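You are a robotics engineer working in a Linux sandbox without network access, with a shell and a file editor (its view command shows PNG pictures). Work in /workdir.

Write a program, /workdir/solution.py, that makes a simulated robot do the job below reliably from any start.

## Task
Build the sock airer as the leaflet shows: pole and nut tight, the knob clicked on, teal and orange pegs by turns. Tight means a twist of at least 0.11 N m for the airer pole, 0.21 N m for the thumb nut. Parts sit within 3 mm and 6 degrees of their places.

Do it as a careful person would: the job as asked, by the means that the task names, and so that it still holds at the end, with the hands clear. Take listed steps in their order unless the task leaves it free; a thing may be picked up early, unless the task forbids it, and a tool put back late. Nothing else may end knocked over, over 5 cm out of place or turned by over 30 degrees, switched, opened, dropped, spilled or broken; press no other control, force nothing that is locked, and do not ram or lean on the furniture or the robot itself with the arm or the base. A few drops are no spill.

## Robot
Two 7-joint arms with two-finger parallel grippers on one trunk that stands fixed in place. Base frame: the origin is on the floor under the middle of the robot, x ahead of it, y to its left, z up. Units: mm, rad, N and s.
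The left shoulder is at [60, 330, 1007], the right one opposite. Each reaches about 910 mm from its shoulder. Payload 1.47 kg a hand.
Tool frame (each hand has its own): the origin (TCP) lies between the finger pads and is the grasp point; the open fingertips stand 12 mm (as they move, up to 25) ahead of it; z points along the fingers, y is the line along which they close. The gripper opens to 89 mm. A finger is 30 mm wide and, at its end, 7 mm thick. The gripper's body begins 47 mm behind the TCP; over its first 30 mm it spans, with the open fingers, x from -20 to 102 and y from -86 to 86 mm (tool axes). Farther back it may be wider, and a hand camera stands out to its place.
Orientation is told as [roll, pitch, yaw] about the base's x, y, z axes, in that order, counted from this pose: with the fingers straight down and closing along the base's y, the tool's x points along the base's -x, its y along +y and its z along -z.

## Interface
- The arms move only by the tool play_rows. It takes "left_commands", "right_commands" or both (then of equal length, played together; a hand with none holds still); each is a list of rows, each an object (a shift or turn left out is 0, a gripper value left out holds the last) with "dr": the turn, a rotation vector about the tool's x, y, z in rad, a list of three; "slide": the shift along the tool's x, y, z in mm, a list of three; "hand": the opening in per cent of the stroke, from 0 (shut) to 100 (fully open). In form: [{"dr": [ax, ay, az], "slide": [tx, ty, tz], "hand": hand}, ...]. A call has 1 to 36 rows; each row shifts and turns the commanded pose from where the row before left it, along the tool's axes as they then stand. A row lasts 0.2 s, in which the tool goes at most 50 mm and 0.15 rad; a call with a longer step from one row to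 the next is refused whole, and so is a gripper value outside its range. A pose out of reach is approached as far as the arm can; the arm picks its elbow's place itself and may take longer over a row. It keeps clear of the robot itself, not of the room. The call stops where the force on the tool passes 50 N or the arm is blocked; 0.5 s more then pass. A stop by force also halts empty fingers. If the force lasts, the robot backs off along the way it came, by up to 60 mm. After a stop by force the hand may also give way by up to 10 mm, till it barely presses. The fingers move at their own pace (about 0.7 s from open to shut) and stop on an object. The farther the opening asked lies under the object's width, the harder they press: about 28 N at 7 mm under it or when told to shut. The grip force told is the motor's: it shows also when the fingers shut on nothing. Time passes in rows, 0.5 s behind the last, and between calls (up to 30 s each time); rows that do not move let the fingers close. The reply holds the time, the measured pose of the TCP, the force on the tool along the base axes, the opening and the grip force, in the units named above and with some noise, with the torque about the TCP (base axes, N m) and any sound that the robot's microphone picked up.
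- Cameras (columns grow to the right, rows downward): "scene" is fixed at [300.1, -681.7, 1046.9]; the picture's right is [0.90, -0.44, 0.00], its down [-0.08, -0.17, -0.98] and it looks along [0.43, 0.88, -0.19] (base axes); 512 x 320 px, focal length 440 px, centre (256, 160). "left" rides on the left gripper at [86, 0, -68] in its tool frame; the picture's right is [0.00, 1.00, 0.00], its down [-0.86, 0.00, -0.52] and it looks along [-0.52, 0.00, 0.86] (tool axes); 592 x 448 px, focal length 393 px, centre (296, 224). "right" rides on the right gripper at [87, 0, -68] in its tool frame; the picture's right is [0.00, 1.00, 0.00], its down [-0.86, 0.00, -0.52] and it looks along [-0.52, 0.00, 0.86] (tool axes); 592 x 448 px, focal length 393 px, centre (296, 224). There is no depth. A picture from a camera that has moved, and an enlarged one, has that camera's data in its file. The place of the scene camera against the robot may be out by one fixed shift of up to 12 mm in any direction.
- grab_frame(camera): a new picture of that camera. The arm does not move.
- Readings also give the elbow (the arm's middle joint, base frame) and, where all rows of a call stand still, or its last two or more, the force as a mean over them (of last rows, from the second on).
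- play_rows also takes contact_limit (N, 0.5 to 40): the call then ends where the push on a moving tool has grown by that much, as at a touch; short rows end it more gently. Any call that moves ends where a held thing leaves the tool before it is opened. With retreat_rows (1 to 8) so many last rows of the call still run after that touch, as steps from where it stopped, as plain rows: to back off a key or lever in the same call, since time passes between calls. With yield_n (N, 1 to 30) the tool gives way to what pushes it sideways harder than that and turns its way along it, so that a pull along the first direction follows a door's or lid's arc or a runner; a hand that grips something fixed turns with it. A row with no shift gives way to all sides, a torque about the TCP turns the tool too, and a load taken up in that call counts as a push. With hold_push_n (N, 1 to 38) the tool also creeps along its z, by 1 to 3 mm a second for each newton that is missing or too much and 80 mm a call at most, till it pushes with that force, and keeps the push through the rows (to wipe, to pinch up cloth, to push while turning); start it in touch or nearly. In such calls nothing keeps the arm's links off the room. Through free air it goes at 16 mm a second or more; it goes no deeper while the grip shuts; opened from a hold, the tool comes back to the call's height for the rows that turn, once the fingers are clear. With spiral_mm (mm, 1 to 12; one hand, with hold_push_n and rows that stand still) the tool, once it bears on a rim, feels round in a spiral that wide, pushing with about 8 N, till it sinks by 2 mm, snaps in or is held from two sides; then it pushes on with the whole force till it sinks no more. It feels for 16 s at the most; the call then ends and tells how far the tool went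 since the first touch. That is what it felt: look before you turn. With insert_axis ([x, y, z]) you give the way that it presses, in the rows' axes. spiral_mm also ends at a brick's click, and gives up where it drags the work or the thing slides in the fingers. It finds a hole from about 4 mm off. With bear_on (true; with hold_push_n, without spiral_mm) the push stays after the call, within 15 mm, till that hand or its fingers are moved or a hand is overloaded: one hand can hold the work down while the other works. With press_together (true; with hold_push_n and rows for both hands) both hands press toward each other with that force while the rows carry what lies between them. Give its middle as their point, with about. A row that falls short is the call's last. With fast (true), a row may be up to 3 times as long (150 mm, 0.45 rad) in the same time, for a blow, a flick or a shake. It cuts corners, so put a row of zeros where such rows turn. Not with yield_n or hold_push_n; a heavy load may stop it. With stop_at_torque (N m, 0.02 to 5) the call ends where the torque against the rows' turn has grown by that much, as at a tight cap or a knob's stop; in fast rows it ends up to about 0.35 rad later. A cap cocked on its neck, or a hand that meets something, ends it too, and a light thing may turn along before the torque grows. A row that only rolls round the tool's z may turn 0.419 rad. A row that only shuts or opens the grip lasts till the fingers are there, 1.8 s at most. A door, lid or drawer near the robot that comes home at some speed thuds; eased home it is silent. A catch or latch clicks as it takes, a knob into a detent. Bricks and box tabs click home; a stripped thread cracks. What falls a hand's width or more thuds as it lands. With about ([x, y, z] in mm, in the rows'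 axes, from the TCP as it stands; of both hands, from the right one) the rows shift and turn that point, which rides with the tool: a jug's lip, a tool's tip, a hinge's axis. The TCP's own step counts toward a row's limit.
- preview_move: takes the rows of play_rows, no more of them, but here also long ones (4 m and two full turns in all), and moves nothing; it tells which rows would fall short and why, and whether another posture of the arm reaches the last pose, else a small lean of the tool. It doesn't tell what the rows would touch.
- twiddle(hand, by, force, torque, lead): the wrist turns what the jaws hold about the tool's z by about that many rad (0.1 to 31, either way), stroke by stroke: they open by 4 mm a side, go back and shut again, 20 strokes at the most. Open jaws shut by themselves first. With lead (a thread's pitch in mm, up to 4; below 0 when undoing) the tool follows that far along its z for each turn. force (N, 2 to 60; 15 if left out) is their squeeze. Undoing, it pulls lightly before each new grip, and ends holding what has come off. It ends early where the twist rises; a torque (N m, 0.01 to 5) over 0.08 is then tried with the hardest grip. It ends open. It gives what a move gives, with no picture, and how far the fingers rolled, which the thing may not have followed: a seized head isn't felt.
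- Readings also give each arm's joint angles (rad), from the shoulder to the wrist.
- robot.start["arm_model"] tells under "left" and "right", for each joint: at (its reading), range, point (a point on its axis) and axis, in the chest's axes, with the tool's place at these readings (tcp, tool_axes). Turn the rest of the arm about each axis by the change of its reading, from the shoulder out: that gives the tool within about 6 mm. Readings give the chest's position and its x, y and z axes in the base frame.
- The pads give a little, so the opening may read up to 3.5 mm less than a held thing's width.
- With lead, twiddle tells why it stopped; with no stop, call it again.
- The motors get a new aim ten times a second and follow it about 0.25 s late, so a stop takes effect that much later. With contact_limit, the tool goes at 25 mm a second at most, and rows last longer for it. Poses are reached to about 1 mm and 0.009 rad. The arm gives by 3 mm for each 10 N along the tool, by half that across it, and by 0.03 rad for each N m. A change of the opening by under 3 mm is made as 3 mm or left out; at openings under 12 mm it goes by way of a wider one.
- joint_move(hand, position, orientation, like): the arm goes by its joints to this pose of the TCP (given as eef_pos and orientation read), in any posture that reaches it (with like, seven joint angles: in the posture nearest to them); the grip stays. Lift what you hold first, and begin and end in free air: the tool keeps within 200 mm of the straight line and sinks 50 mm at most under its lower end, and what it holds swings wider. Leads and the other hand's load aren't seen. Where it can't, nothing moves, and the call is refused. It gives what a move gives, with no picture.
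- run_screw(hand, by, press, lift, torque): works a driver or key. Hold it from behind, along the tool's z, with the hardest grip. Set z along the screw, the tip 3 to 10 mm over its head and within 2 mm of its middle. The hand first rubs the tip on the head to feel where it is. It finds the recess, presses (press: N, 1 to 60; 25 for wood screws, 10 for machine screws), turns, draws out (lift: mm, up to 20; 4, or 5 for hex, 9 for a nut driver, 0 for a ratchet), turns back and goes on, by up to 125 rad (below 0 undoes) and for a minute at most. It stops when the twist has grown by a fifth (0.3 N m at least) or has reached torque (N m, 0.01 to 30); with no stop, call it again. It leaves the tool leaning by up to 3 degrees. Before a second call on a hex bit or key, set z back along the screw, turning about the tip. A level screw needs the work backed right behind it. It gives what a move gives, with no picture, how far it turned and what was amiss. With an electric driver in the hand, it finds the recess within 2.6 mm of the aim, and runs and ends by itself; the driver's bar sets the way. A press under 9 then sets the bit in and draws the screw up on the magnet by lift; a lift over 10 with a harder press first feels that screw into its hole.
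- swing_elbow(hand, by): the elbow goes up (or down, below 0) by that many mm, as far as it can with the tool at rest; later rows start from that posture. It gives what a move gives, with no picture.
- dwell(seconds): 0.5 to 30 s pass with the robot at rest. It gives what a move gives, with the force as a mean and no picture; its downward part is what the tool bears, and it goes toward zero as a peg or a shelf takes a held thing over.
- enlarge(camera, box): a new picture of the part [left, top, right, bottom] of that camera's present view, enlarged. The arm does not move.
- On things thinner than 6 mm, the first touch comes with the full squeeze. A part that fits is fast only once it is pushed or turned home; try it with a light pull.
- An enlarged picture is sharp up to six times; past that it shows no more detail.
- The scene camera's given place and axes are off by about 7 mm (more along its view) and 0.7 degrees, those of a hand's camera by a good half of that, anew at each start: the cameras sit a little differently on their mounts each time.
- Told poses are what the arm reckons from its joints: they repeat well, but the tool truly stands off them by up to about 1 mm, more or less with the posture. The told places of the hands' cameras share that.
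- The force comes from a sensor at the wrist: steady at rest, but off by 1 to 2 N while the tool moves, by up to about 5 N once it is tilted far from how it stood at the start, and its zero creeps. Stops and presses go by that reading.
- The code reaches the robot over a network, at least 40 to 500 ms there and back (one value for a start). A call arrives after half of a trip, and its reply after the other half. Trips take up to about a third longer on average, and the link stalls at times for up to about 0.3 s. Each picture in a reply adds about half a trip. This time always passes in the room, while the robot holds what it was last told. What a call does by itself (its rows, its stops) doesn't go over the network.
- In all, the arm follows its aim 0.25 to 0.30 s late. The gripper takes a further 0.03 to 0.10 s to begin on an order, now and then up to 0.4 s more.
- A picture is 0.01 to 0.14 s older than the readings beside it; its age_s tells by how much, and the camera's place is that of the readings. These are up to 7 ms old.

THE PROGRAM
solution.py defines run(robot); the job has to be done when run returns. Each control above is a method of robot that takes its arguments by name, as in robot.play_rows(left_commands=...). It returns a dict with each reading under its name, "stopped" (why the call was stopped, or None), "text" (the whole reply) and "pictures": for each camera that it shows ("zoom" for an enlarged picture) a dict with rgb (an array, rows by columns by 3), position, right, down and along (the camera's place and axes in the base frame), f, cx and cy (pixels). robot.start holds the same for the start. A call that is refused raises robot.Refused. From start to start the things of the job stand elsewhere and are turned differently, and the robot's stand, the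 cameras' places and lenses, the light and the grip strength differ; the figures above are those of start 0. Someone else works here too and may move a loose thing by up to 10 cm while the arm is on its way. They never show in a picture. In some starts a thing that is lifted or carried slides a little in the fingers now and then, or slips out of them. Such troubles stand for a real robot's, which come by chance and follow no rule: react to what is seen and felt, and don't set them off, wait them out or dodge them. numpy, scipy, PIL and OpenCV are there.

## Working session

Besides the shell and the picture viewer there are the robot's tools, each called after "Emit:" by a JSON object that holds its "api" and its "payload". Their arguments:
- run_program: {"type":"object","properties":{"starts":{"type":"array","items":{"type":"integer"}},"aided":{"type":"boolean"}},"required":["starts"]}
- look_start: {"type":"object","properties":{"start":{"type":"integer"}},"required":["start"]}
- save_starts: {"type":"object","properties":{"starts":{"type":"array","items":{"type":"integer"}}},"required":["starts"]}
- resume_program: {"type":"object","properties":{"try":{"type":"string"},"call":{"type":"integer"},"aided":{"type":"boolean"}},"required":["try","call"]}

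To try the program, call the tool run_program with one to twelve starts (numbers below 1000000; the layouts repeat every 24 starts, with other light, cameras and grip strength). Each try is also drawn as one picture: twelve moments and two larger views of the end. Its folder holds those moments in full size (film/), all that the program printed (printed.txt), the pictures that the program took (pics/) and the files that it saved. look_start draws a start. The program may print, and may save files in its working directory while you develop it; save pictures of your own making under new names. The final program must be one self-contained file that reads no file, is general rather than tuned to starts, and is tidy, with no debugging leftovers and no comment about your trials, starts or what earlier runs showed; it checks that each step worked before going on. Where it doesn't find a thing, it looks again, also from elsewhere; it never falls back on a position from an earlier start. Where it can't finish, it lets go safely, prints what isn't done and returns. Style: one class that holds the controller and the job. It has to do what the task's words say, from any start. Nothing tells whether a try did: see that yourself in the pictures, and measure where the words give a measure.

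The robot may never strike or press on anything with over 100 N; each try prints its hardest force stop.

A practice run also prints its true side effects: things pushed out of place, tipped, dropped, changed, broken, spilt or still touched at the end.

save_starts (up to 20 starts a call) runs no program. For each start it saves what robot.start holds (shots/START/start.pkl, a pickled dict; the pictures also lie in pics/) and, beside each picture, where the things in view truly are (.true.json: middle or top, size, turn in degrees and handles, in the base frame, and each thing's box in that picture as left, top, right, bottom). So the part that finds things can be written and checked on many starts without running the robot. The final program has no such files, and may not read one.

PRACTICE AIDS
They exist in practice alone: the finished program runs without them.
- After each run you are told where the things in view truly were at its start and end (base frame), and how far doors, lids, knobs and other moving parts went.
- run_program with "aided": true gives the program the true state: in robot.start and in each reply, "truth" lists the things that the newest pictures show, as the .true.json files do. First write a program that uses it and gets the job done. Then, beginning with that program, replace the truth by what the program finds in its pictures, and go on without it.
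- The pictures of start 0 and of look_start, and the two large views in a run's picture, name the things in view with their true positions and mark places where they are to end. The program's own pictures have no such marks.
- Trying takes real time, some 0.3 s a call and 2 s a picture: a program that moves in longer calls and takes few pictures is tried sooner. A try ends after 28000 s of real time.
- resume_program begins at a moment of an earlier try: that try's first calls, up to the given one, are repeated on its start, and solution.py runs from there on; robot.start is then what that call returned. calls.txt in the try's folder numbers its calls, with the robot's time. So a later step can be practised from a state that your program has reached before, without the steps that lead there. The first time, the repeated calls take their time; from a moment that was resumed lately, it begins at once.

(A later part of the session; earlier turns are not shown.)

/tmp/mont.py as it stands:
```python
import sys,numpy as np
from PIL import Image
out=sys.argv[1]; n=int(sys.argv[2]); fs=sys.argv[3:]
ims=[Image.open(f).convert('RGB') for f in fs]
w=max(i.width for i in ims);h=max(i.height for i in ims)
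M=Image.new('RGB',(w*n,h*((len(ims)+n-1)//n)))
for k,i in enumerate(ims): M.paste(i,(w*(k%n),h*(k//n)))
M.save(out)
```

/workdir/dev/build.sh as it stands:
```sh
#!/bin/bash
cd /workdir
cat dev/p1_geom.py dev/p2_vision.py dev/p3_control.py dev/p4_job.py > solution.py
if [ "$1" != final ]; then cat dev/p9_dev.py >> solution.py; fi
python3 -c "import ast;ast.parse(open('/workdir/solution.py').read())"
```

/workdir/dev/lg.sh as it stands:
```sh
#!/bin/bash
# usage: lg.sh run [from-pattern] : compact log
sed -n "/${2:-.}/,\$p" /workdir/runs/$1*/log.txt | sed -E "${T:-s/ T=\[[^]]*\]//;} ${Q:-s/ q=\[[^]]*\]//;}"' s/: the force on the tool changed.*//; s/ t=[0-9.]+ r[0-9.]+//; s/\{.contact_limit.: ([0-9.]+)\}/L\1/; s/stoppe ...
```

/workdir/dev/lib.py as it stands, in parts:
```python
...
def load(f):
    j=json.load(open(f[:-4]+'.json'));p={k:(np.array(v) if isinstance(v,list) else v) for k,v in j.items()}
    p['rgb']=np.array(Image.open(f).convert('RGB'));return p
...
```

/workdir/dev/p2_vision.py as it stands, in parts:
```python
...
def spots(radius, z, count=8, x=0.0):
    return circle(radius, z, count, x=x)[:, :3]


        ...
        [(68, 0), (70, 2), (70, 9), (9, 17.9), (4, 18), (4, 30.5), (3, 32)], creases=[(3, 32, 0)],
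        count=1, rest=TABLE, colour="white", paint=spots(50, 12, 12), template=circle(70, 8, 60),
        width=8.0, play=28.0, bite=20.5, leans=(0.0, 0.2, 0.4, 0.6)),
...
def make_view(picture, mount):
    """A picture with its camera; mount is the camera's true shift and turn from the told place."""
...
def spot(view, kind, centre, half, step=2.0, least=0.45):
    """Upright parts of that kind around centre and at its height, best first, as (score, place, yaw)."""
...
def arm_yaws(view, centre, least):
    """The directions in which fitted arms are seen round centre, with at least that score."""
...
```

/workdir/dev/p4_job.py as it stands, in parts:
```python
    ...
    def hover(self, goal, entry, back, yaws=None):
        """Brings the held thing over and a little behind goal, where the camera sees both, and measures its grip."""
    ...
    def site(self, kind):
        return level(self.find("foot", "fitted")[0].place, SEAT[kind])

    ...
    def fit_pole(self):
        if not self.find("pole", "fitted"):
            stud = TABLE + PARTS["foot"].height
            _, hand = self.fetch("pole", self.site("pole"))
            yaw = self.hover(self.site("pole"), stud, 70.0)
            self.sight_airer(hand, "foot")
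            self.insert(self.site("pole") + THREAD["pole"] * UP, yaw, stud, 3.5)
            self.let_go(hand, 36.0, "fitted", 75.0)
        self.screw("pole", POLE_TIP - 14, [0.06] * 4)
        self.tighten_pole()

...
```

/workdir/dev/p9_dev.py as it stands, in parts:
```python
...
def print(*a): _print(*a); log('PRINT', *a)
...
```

View /tmp/a.png

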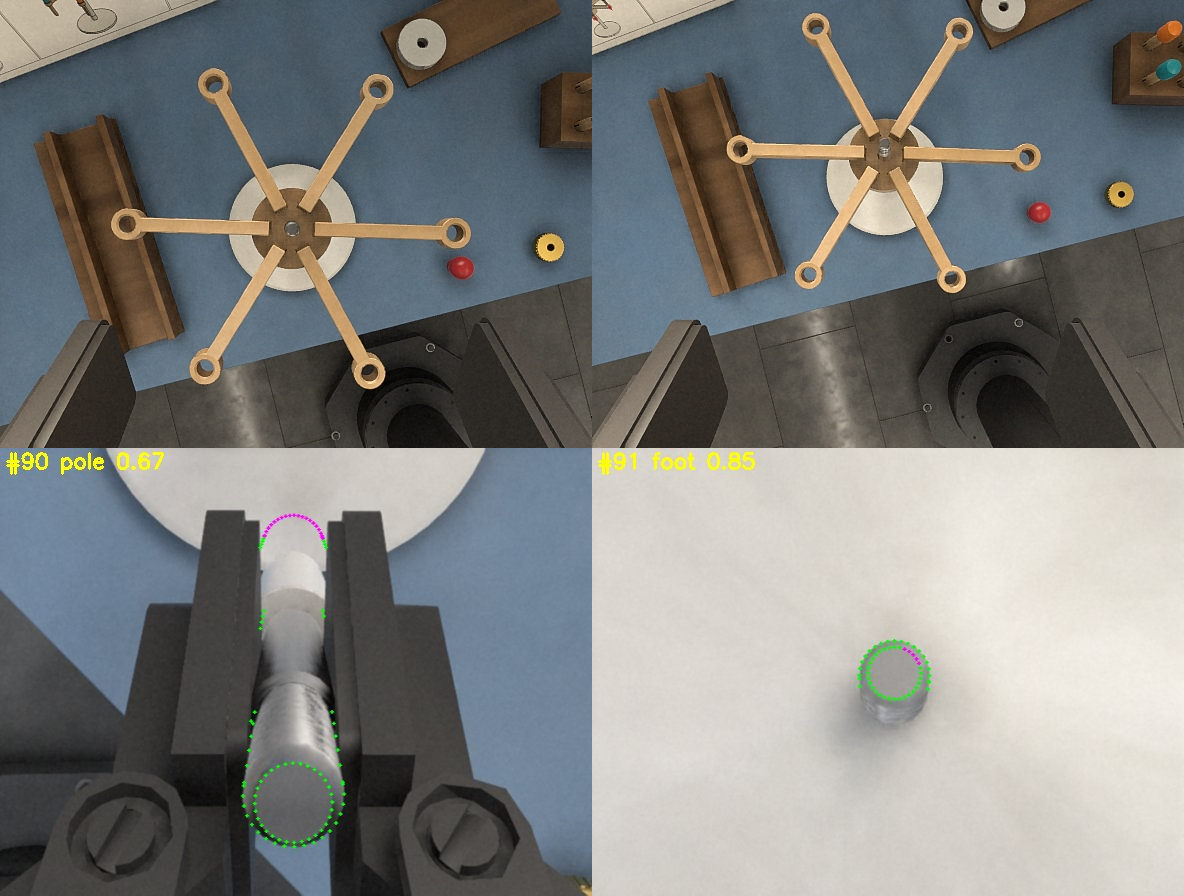

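```bash
cd /workdir && for s in 24 25 26 27; do echo == $s; grep -E "FIT.*pole" runs/027_start$s/log.txt | cut -c1-170; done; python3 /tmp/mont.py /tmp/a.png 2 $(for s in 24 25 26 27; do ls runs/027_start$s/fit_*_pole.jpg | sed -n 2p; done); dev/lg.sh 027_start27 "STEP screw" | head -50
```

```text
== 24
   FIT #82 pole sup=0.86 at [ 808.53 -122.42  748.  ] d=[-1.47 -0.42  0.  ] turn=[0. 0. 0.] z=[0. 0.]
   FIT #91 pole sup=0.84 at [568.64 140.07 781.01] d=[ 0.39 -0.87 -0.88] turn=[-5.08  0.31 -2.63] z=[3.41 4.66]
   FIT #101 pole sup=0.81 at [619.84 188.19 761.11] d=[-0.8  -1.08  0.  ] turn=[0. 0. 0.] z=[3.41 4.66]
   FIT #136 pole sup=0.75 at [619.82 188.05 758.  ] d=[-0.25 -0.61  0.  ] turn=[0. 0. 0.] z=[3.41 4.66]
   FIT #154 pole sup=0.57 at [620.5  188.08 758.  ] d=[0.67 0.03 0.  ] turn=[0. 0. 0.] z=[3.41 4.66]
== 25
   FIT #70 pole sup=0.77 at [ 821.92 -206.12  748.  ] d=[-2.08 -0.12  0.  ] turn=[0. 0. 0.] z=[0. 0.]
   FIT #79 pole sup=0.88 at [558.04 149.95 783.98] d=[ 0.45 -0.15 -0.5 ] turn=[-0.45  4.36  2.06] z=[10.74  1.05]
   FIT #90 pole sup=0.91 at [610.43 199.09 761.5 ] d=[-0.91 -1.49  0.  ] turn=[0. 0. 0.] z=[2.7  2.19]
   FIT #123 pole sup=0.79 at [611.25 200.42 758.  ] d=[0.99 1.45 0.  ] turn=[0. 0. 0.] z=[2.7  2.19]
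   FIT #144 pole sup=0.88 at [610.36 198.9  758.  ] d=[-0.88 -1.52  0.  ] turn=[0. 0. 0.] z=[2.7  2.19]
   FIT #281 pole sup=0.86 at [610.92 200.39 758.  ] d=[-0.11  1.06  0.  ] turn=[0. 0. 0.] z=[2.7  2.19]
== 26
   FIT #92 pole sup=0.79 at [ 843.68 -114.85  748.  ] d=[-2.32 -0.85  0.  ] turn=[0. 0. 0.] z=[0. 0.]
   FIT #100 pole sup=0.79 at [559.69 150.29 780.2 ] d=[-0.28 -0.57 -2.02] turn=[-3.1  -0.11 -1.76] z=[-2.97  0.31]
   FIT #111 pole sup=0.93 at [610.7  200.07 760.  ] d=[-0.37 -0.54  0.  ] turn=[0. 0. 0.] z=[-4.08  1.46]
   FIT #147 pole sup=0.66 at [611.32 200.65 758.  ] d=[1.11 0.56 0.  ] turn=[0. 0. 0.] z=[-4.08  1.46]
   FIT #167 pole sup=0.96 at [611.44 199.69 758.  ] d=[ 0.13 -0.96  0.  ] turn=[0. 0. 0.] z=[-4.08  1.46]
   FIT #309 pole sup=0.97 at [611.39 200.49 758.  ] d=[1.29 0.2  0.  ] turn=[0. 0. 0.] z=[-4.08  1.46]
== 27
   FIT #81 pole sup=0.76 at [ 819.55 -185.43  748.  ] d=[-0.45 -1.43  0.  ] turn=[0. 0. 0.] z=[0. 0.]
   FIT #90 pole sup=0.67 at [566.99 149.13 780.98] d=[7.78 6.7  0.18] turn=[ 35.38 -43.71  -3.37] z=[-42.65 -36.45]
   FIT #109 pole sup=0.06 at [617.26 185.58 758.49] d=[ 6.06 -3.23  0.  ] turn=[0. 0. 0.] z=[-0.67 -2.29]
   FIT #127 pole sup=0.00 at [615.21 187.21 758.49] d=[ 4.  -1.6  0. ] turn=[0. 0. 0.] z=[-0.67 -2.29]
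   FIT #145 pole sup=0.05 at [617.22 187.59 758.49] d=[ 6.01 -1.22  0.  ] turn=[0. 0. 0.] z=[-0.67 -2.29]
   FIT #164 pole sup=0.08 at [604.83 189.89 758.49] d=[-6.38  1.08  0.  ] turn=[0. 0. 0.] z=[-0.67 -2.29]
STEP screw on the pole
 TAKE right pole [ 820. -184. 748.] 0.65
#79 play_23 l p=[539.4, 559.6, 1080.8] F=[0.1, 0.2, 0.1] w=36.0 
#80 play_20 r p=[815.8, -185.9, 972.2] F=[0.3, 0.2, 0.6] w=88.9 
 FIT #81 pole sup=0.76 at [ 819.55 -185.43 748. ] d=[-0.45 -1.43 0. ] turn=[0. 0. 0.] z=[0. 0.]
#82 play_1 r p=[816.0, -185.6, 972.3] F=[0.6, 0.0, 0.1] w=36.4 
#83 play_5 r p=[814.9, -186.3, 921.5] F=[0.6, 0.1, 0.2] w=36.4 
#84 play_3 r p=[815.0, -186.2, 922.8] F=[0.5, 0.2, 0.1] w=36.4 
#85 play_9 r p=[815.3, -186.9, 897.0] F=[0.8, 0.2, 0.4] w=36.4 L5.0 
#86 play_1 r p=[814.8, -186.0, 897.6] F=[0.5, 0.3, 0.1] w=9.4 
#87 play_5 r p=[815.0, -185.8, 926.2] F=[0.6, 0.0, -1.1] w=9.4 held=[ 819.79 -185.46 776.6 ] 
#88 play_28 r p=[555.7, 139.3, 930.3] F=[0.8, 0.2, -0.9] w=9.4 held=[559.11 142.43 780.69] 
 FIT #90 pole sup=0.67 at [566.99 149.13 780.98] d=[7.78 6.7 0.18] turn=[ 35.38 -43.71 -3.37] z=[-42.65 -36.45]
 FIT #91 foot sup=0.85 at [610.26 189.78 740. ] d=[-0.22 -0.55 0. ] turn=[0. 0. 0.] z=[0. 0.]
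#92 play_4 r p=[605.8, 185.3, 931.3] F=[0.5, 0.0, -0.8] w=9.4 held=[610.81 190.11 781.29] 
#93 play_3 r p=[605.6, 185.1, 924.5] F=[0.7, 0.5, -0.8] w=9.4 held=[610.61 189.91 774.49] 
#94 play_10 r p=[606.0, 185.7, 922.1] F=[0.9, 0.7, 0.6] w=9.4 held=[611.21 190.73 772.1 ] L6.0 stop 7
#95 play_1 r p=[606.1, 185.3, 923.6] F=[0.4, 0.1, -1.0] w=9.4 held=[611.11 190.11 773.59] 
#96 play_1 r p=[605.8, 185.3, 924.1] F=[0.5, 0.3, -1.2] w=9.4 held=[610.81 190.11 774.09] 
#97 play_10 r p=[606.4, 185.7, 922.0] F=[0.7, 0.7, 0.4] w=9.4 held=[611.45 190.9 772. ] L6.0 stop 7
#98 play_1 r p=[605.3, 185.0, 923.2] F=[0.8, 0.3, -1.1] w=9.4 held=[610.09 189.6 773.17] 
#99 play_1 r p=[605.4, 185.2, 923.7] F=[0.8, 0.3, -1.0] w=9.4 held=[610.32 190.1 773.69] 
#100 play_10 r p=[605.6, 186.5, 922.1] F=[1.1, 1.0, 0.5] w=9.4 held=[610.82 191.52 772.1 ] L6.0 stop 7
#101 play_1 r p=[604.9, 185.8, 923.6] F=[0.8, 0.5, -1.2] w=9.4 held=[609.91 190.61 773.59] 
#102 play_1 r p=[605.9, 184.2, 924.7] F=[0.7, 0.4, -0.9] w=9.4 held=[610.91 189.01 774.69] 
#103 play_11 r p=[606.2, 184.0, 908.5] F=[0.7, 0.2, -1.0] w=9.4 held=[611.21 188.81 758.49] L6.0 
#104 play_1 r p=[606.0, 183.9, 909.3] F=[0.5, 0.0, 1.8] w=36.0 
#105 play_10 r p=[605.5, 184.1, 984.1] F=[0.6, 0.3, 0.1] w=36.0 
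#106 play_27 r p=[539.5, -499.8, 1080.9] F=[0.7, 0.3, 0.3] w=36.0 
#107 play_18 l p=[582.0, 196.1, 994.6] F=[0.1, 0.1, -0.2] w=39.9 
 FIT #109 pole sup=0.06 at [617.26 185.58 758.49] d=[ 6.06 -3.23 0. ] turn=[0. 0. 0.] z=[-0.67 -2.29]
PRINT Setback while trying to screw on the pole: the airer's pole isn't where it was.
RECOVER 
#110 play_1 l p=[582.1, 196.1, 994.7] F=[0.0, 0.2, 0.0] w=50.0 
#111 play_6 l p=[581.8, 196.8, 1050.2] F=[0.0, 0.3, -0.1] w=50.0 
#112 play_16 l p=[540.5, 559.7, 1079.5] F=[0.1, 0.1, -0.2] w=50.0 
#113 play_16 l p=[571.9, 198.3, 1087.0] F=[-0.1, 0.6, 0.3] w=88.9 
 INSPECT [610.26 189.78 740. ] []
#115 play_8 l p=[581.9, 140.2, 1047.8] F=[0.2, 0.6, 0.1] w=88.9 
#117 play_12 l p=[601.3, 379.5, 1057.3] F=[-0.1, 0.0, 0.1] w=88.9 
#119 play_13 l p=[540.0, 559.8, 1078.8] F=[0.2, 0.2, 0.1] w=88.9 
#120 play_18 r p=[618.5, -57.1, 1055.3] F=[0.8, 0.3, 0.2] w=88.9 
#122 play_11 r p=[689.6, -170.8, 979.1] F=[0.8, 0.6, 0.2] w=88.9 
 STOCK True [('teal peg', 652, -104), ('orange peg', 684, -82), ('disc', 830, -56), ('orange peg', 672, -138), ('teal peg', 706, -116), ('hub', 678, 36), ('nut', 540, -2), ('teal peg', 696, -172), ('k
#124 play_21 r p=[539.4, -499.6, 1079.7] F=[0.9, 0.3, 0.3] w=88.9 
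#125 play_18 l p=[582.1, 196.2, 995.2] F=[0.1, 0.1, 0.0] w=39.9 
 FIT #127 pole sup=0.00 at [615.21 187.21 758.49] d=[ 4. -1.6 0. ] turn=[0. 0. 0.] z=[-0.67 -2.29]
PRINT Setback while trying to screw on the pole: the airer's pole isn't where it was.
RECOVER 
#128 play_1 l p=[582.1, 196.1, 995.3] F=[0.1, 0.2, 0.0] w=50.0 
```

View /tmp/a.png

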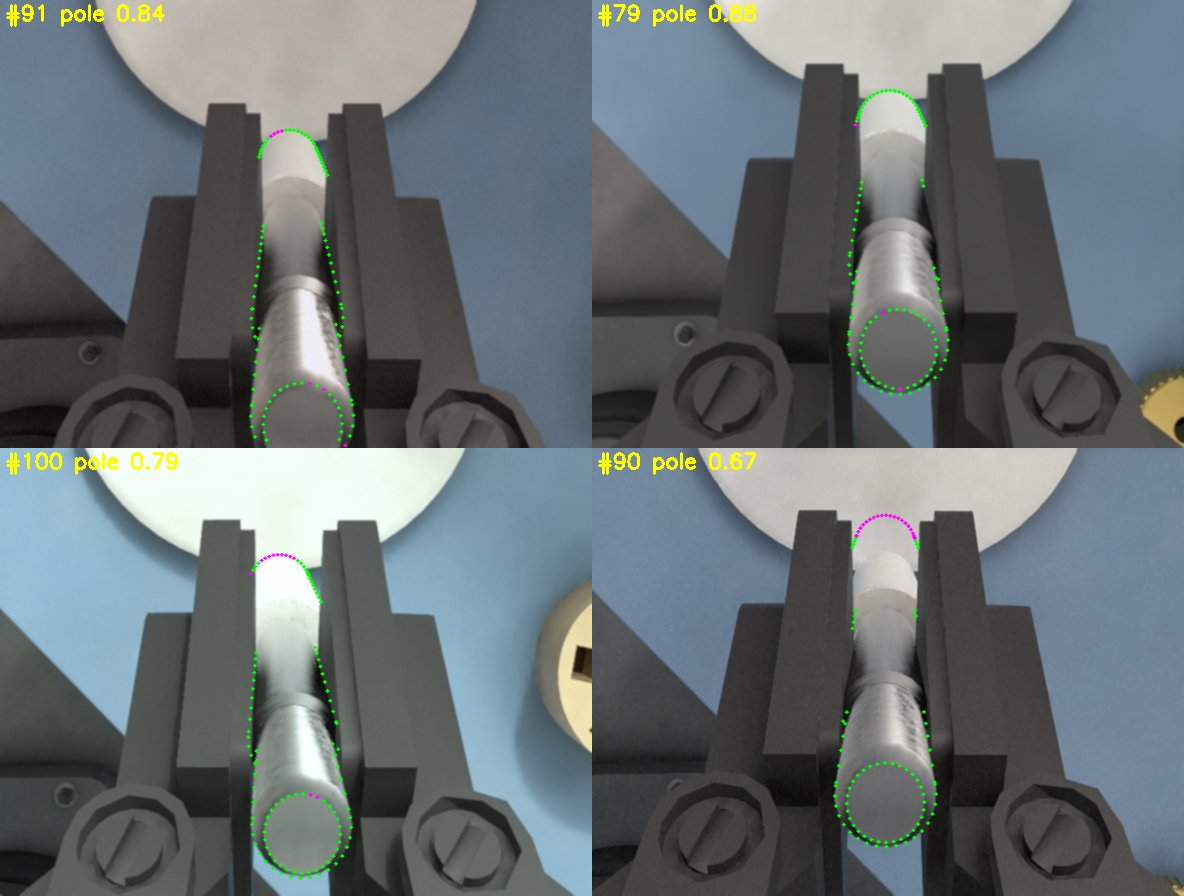

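```bash
cd /workdir && python3 - <<'E'
import re
p='dev/p2_vision.py';s=open(p).read()
s=s.replace('paint=spots(50, 12, 12)','paint=spots(59, 11, 13)')
open(p,'w').write(s)
p='dev/p4_job.py';s=open(p).read()
s=s.replace('self.hover(self.site("pole"), stud, 70.0)','self.hover(self.site("pole"), stud, 105.0)')
open(p,'w').write(s)
E
cat > /tmp/t.py <<'E'
exec(open('/workdir/dev/lib.py').read())
import glob
class SN: pass
import types
def mounts(run):
    import __main__
    f=sorted(glob.glob(f'/workdir/runs/{run}/ck_*.pkl'))[-1]
    return pickle.load(open(f,'rb'))[1]['mount']
m=mounts('027_start24')
for n in (333,335,338,341,357):
    v=make_view(load(f'/workdir/runs/027_start24/pics/{n}_left.png'),m['left'])
    print(n,spot(v,'foot',np.array([621,189,740.]),160,least=.2)[:2], np.degrees(arm_yaws(v,np.array([621,189,879.]),.4)))
E
python3 /tmp/t.py; dev/build.sh
```

```text
333 [(0.6867878268535371, array([621., 187., 740.]), 1.2853074836392828), (0.2763411945242779, array([493., 235., 740.]), -0.3468586814746233)] [ 14.5  74.5 134.5 194.5 254.5 314.5]
335 [(0.7265891685967163, array([621., 189., 740.]), -0.16040900499362581), (0.24791423651354452, array([489., 237., 740.]), -0.3468257427426244)] [ 14.5  74.5 134.5 194.5 254.5 314.5]
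338 [(0.2915517487840104, array([625., 189., 740.]), 2.9131605533875935), (0.2721001049078303, array([541.,  75., 740.]), 1.392825177974764)] [ 14.5  74.5 134.5 194.5 254.5 314.5]
341 [(0.710070084454425, array([621., 189., 740.]), -0.5968251839901129), (0.33108742920818396, array([491., 235., 740.]), -0.34399813912425187)] [ 14.5  74.5 134.5 194.5 254.5 314.5]
357 [(0.30789983527305986, array([541.,  75., 740.]), 1.3926204306319019), (0.2926753494175247, array([625., 189., 740.]), 2.916107315766002)] [ 14.5  74.5 134.5 194.5 254.5 314.5]
```

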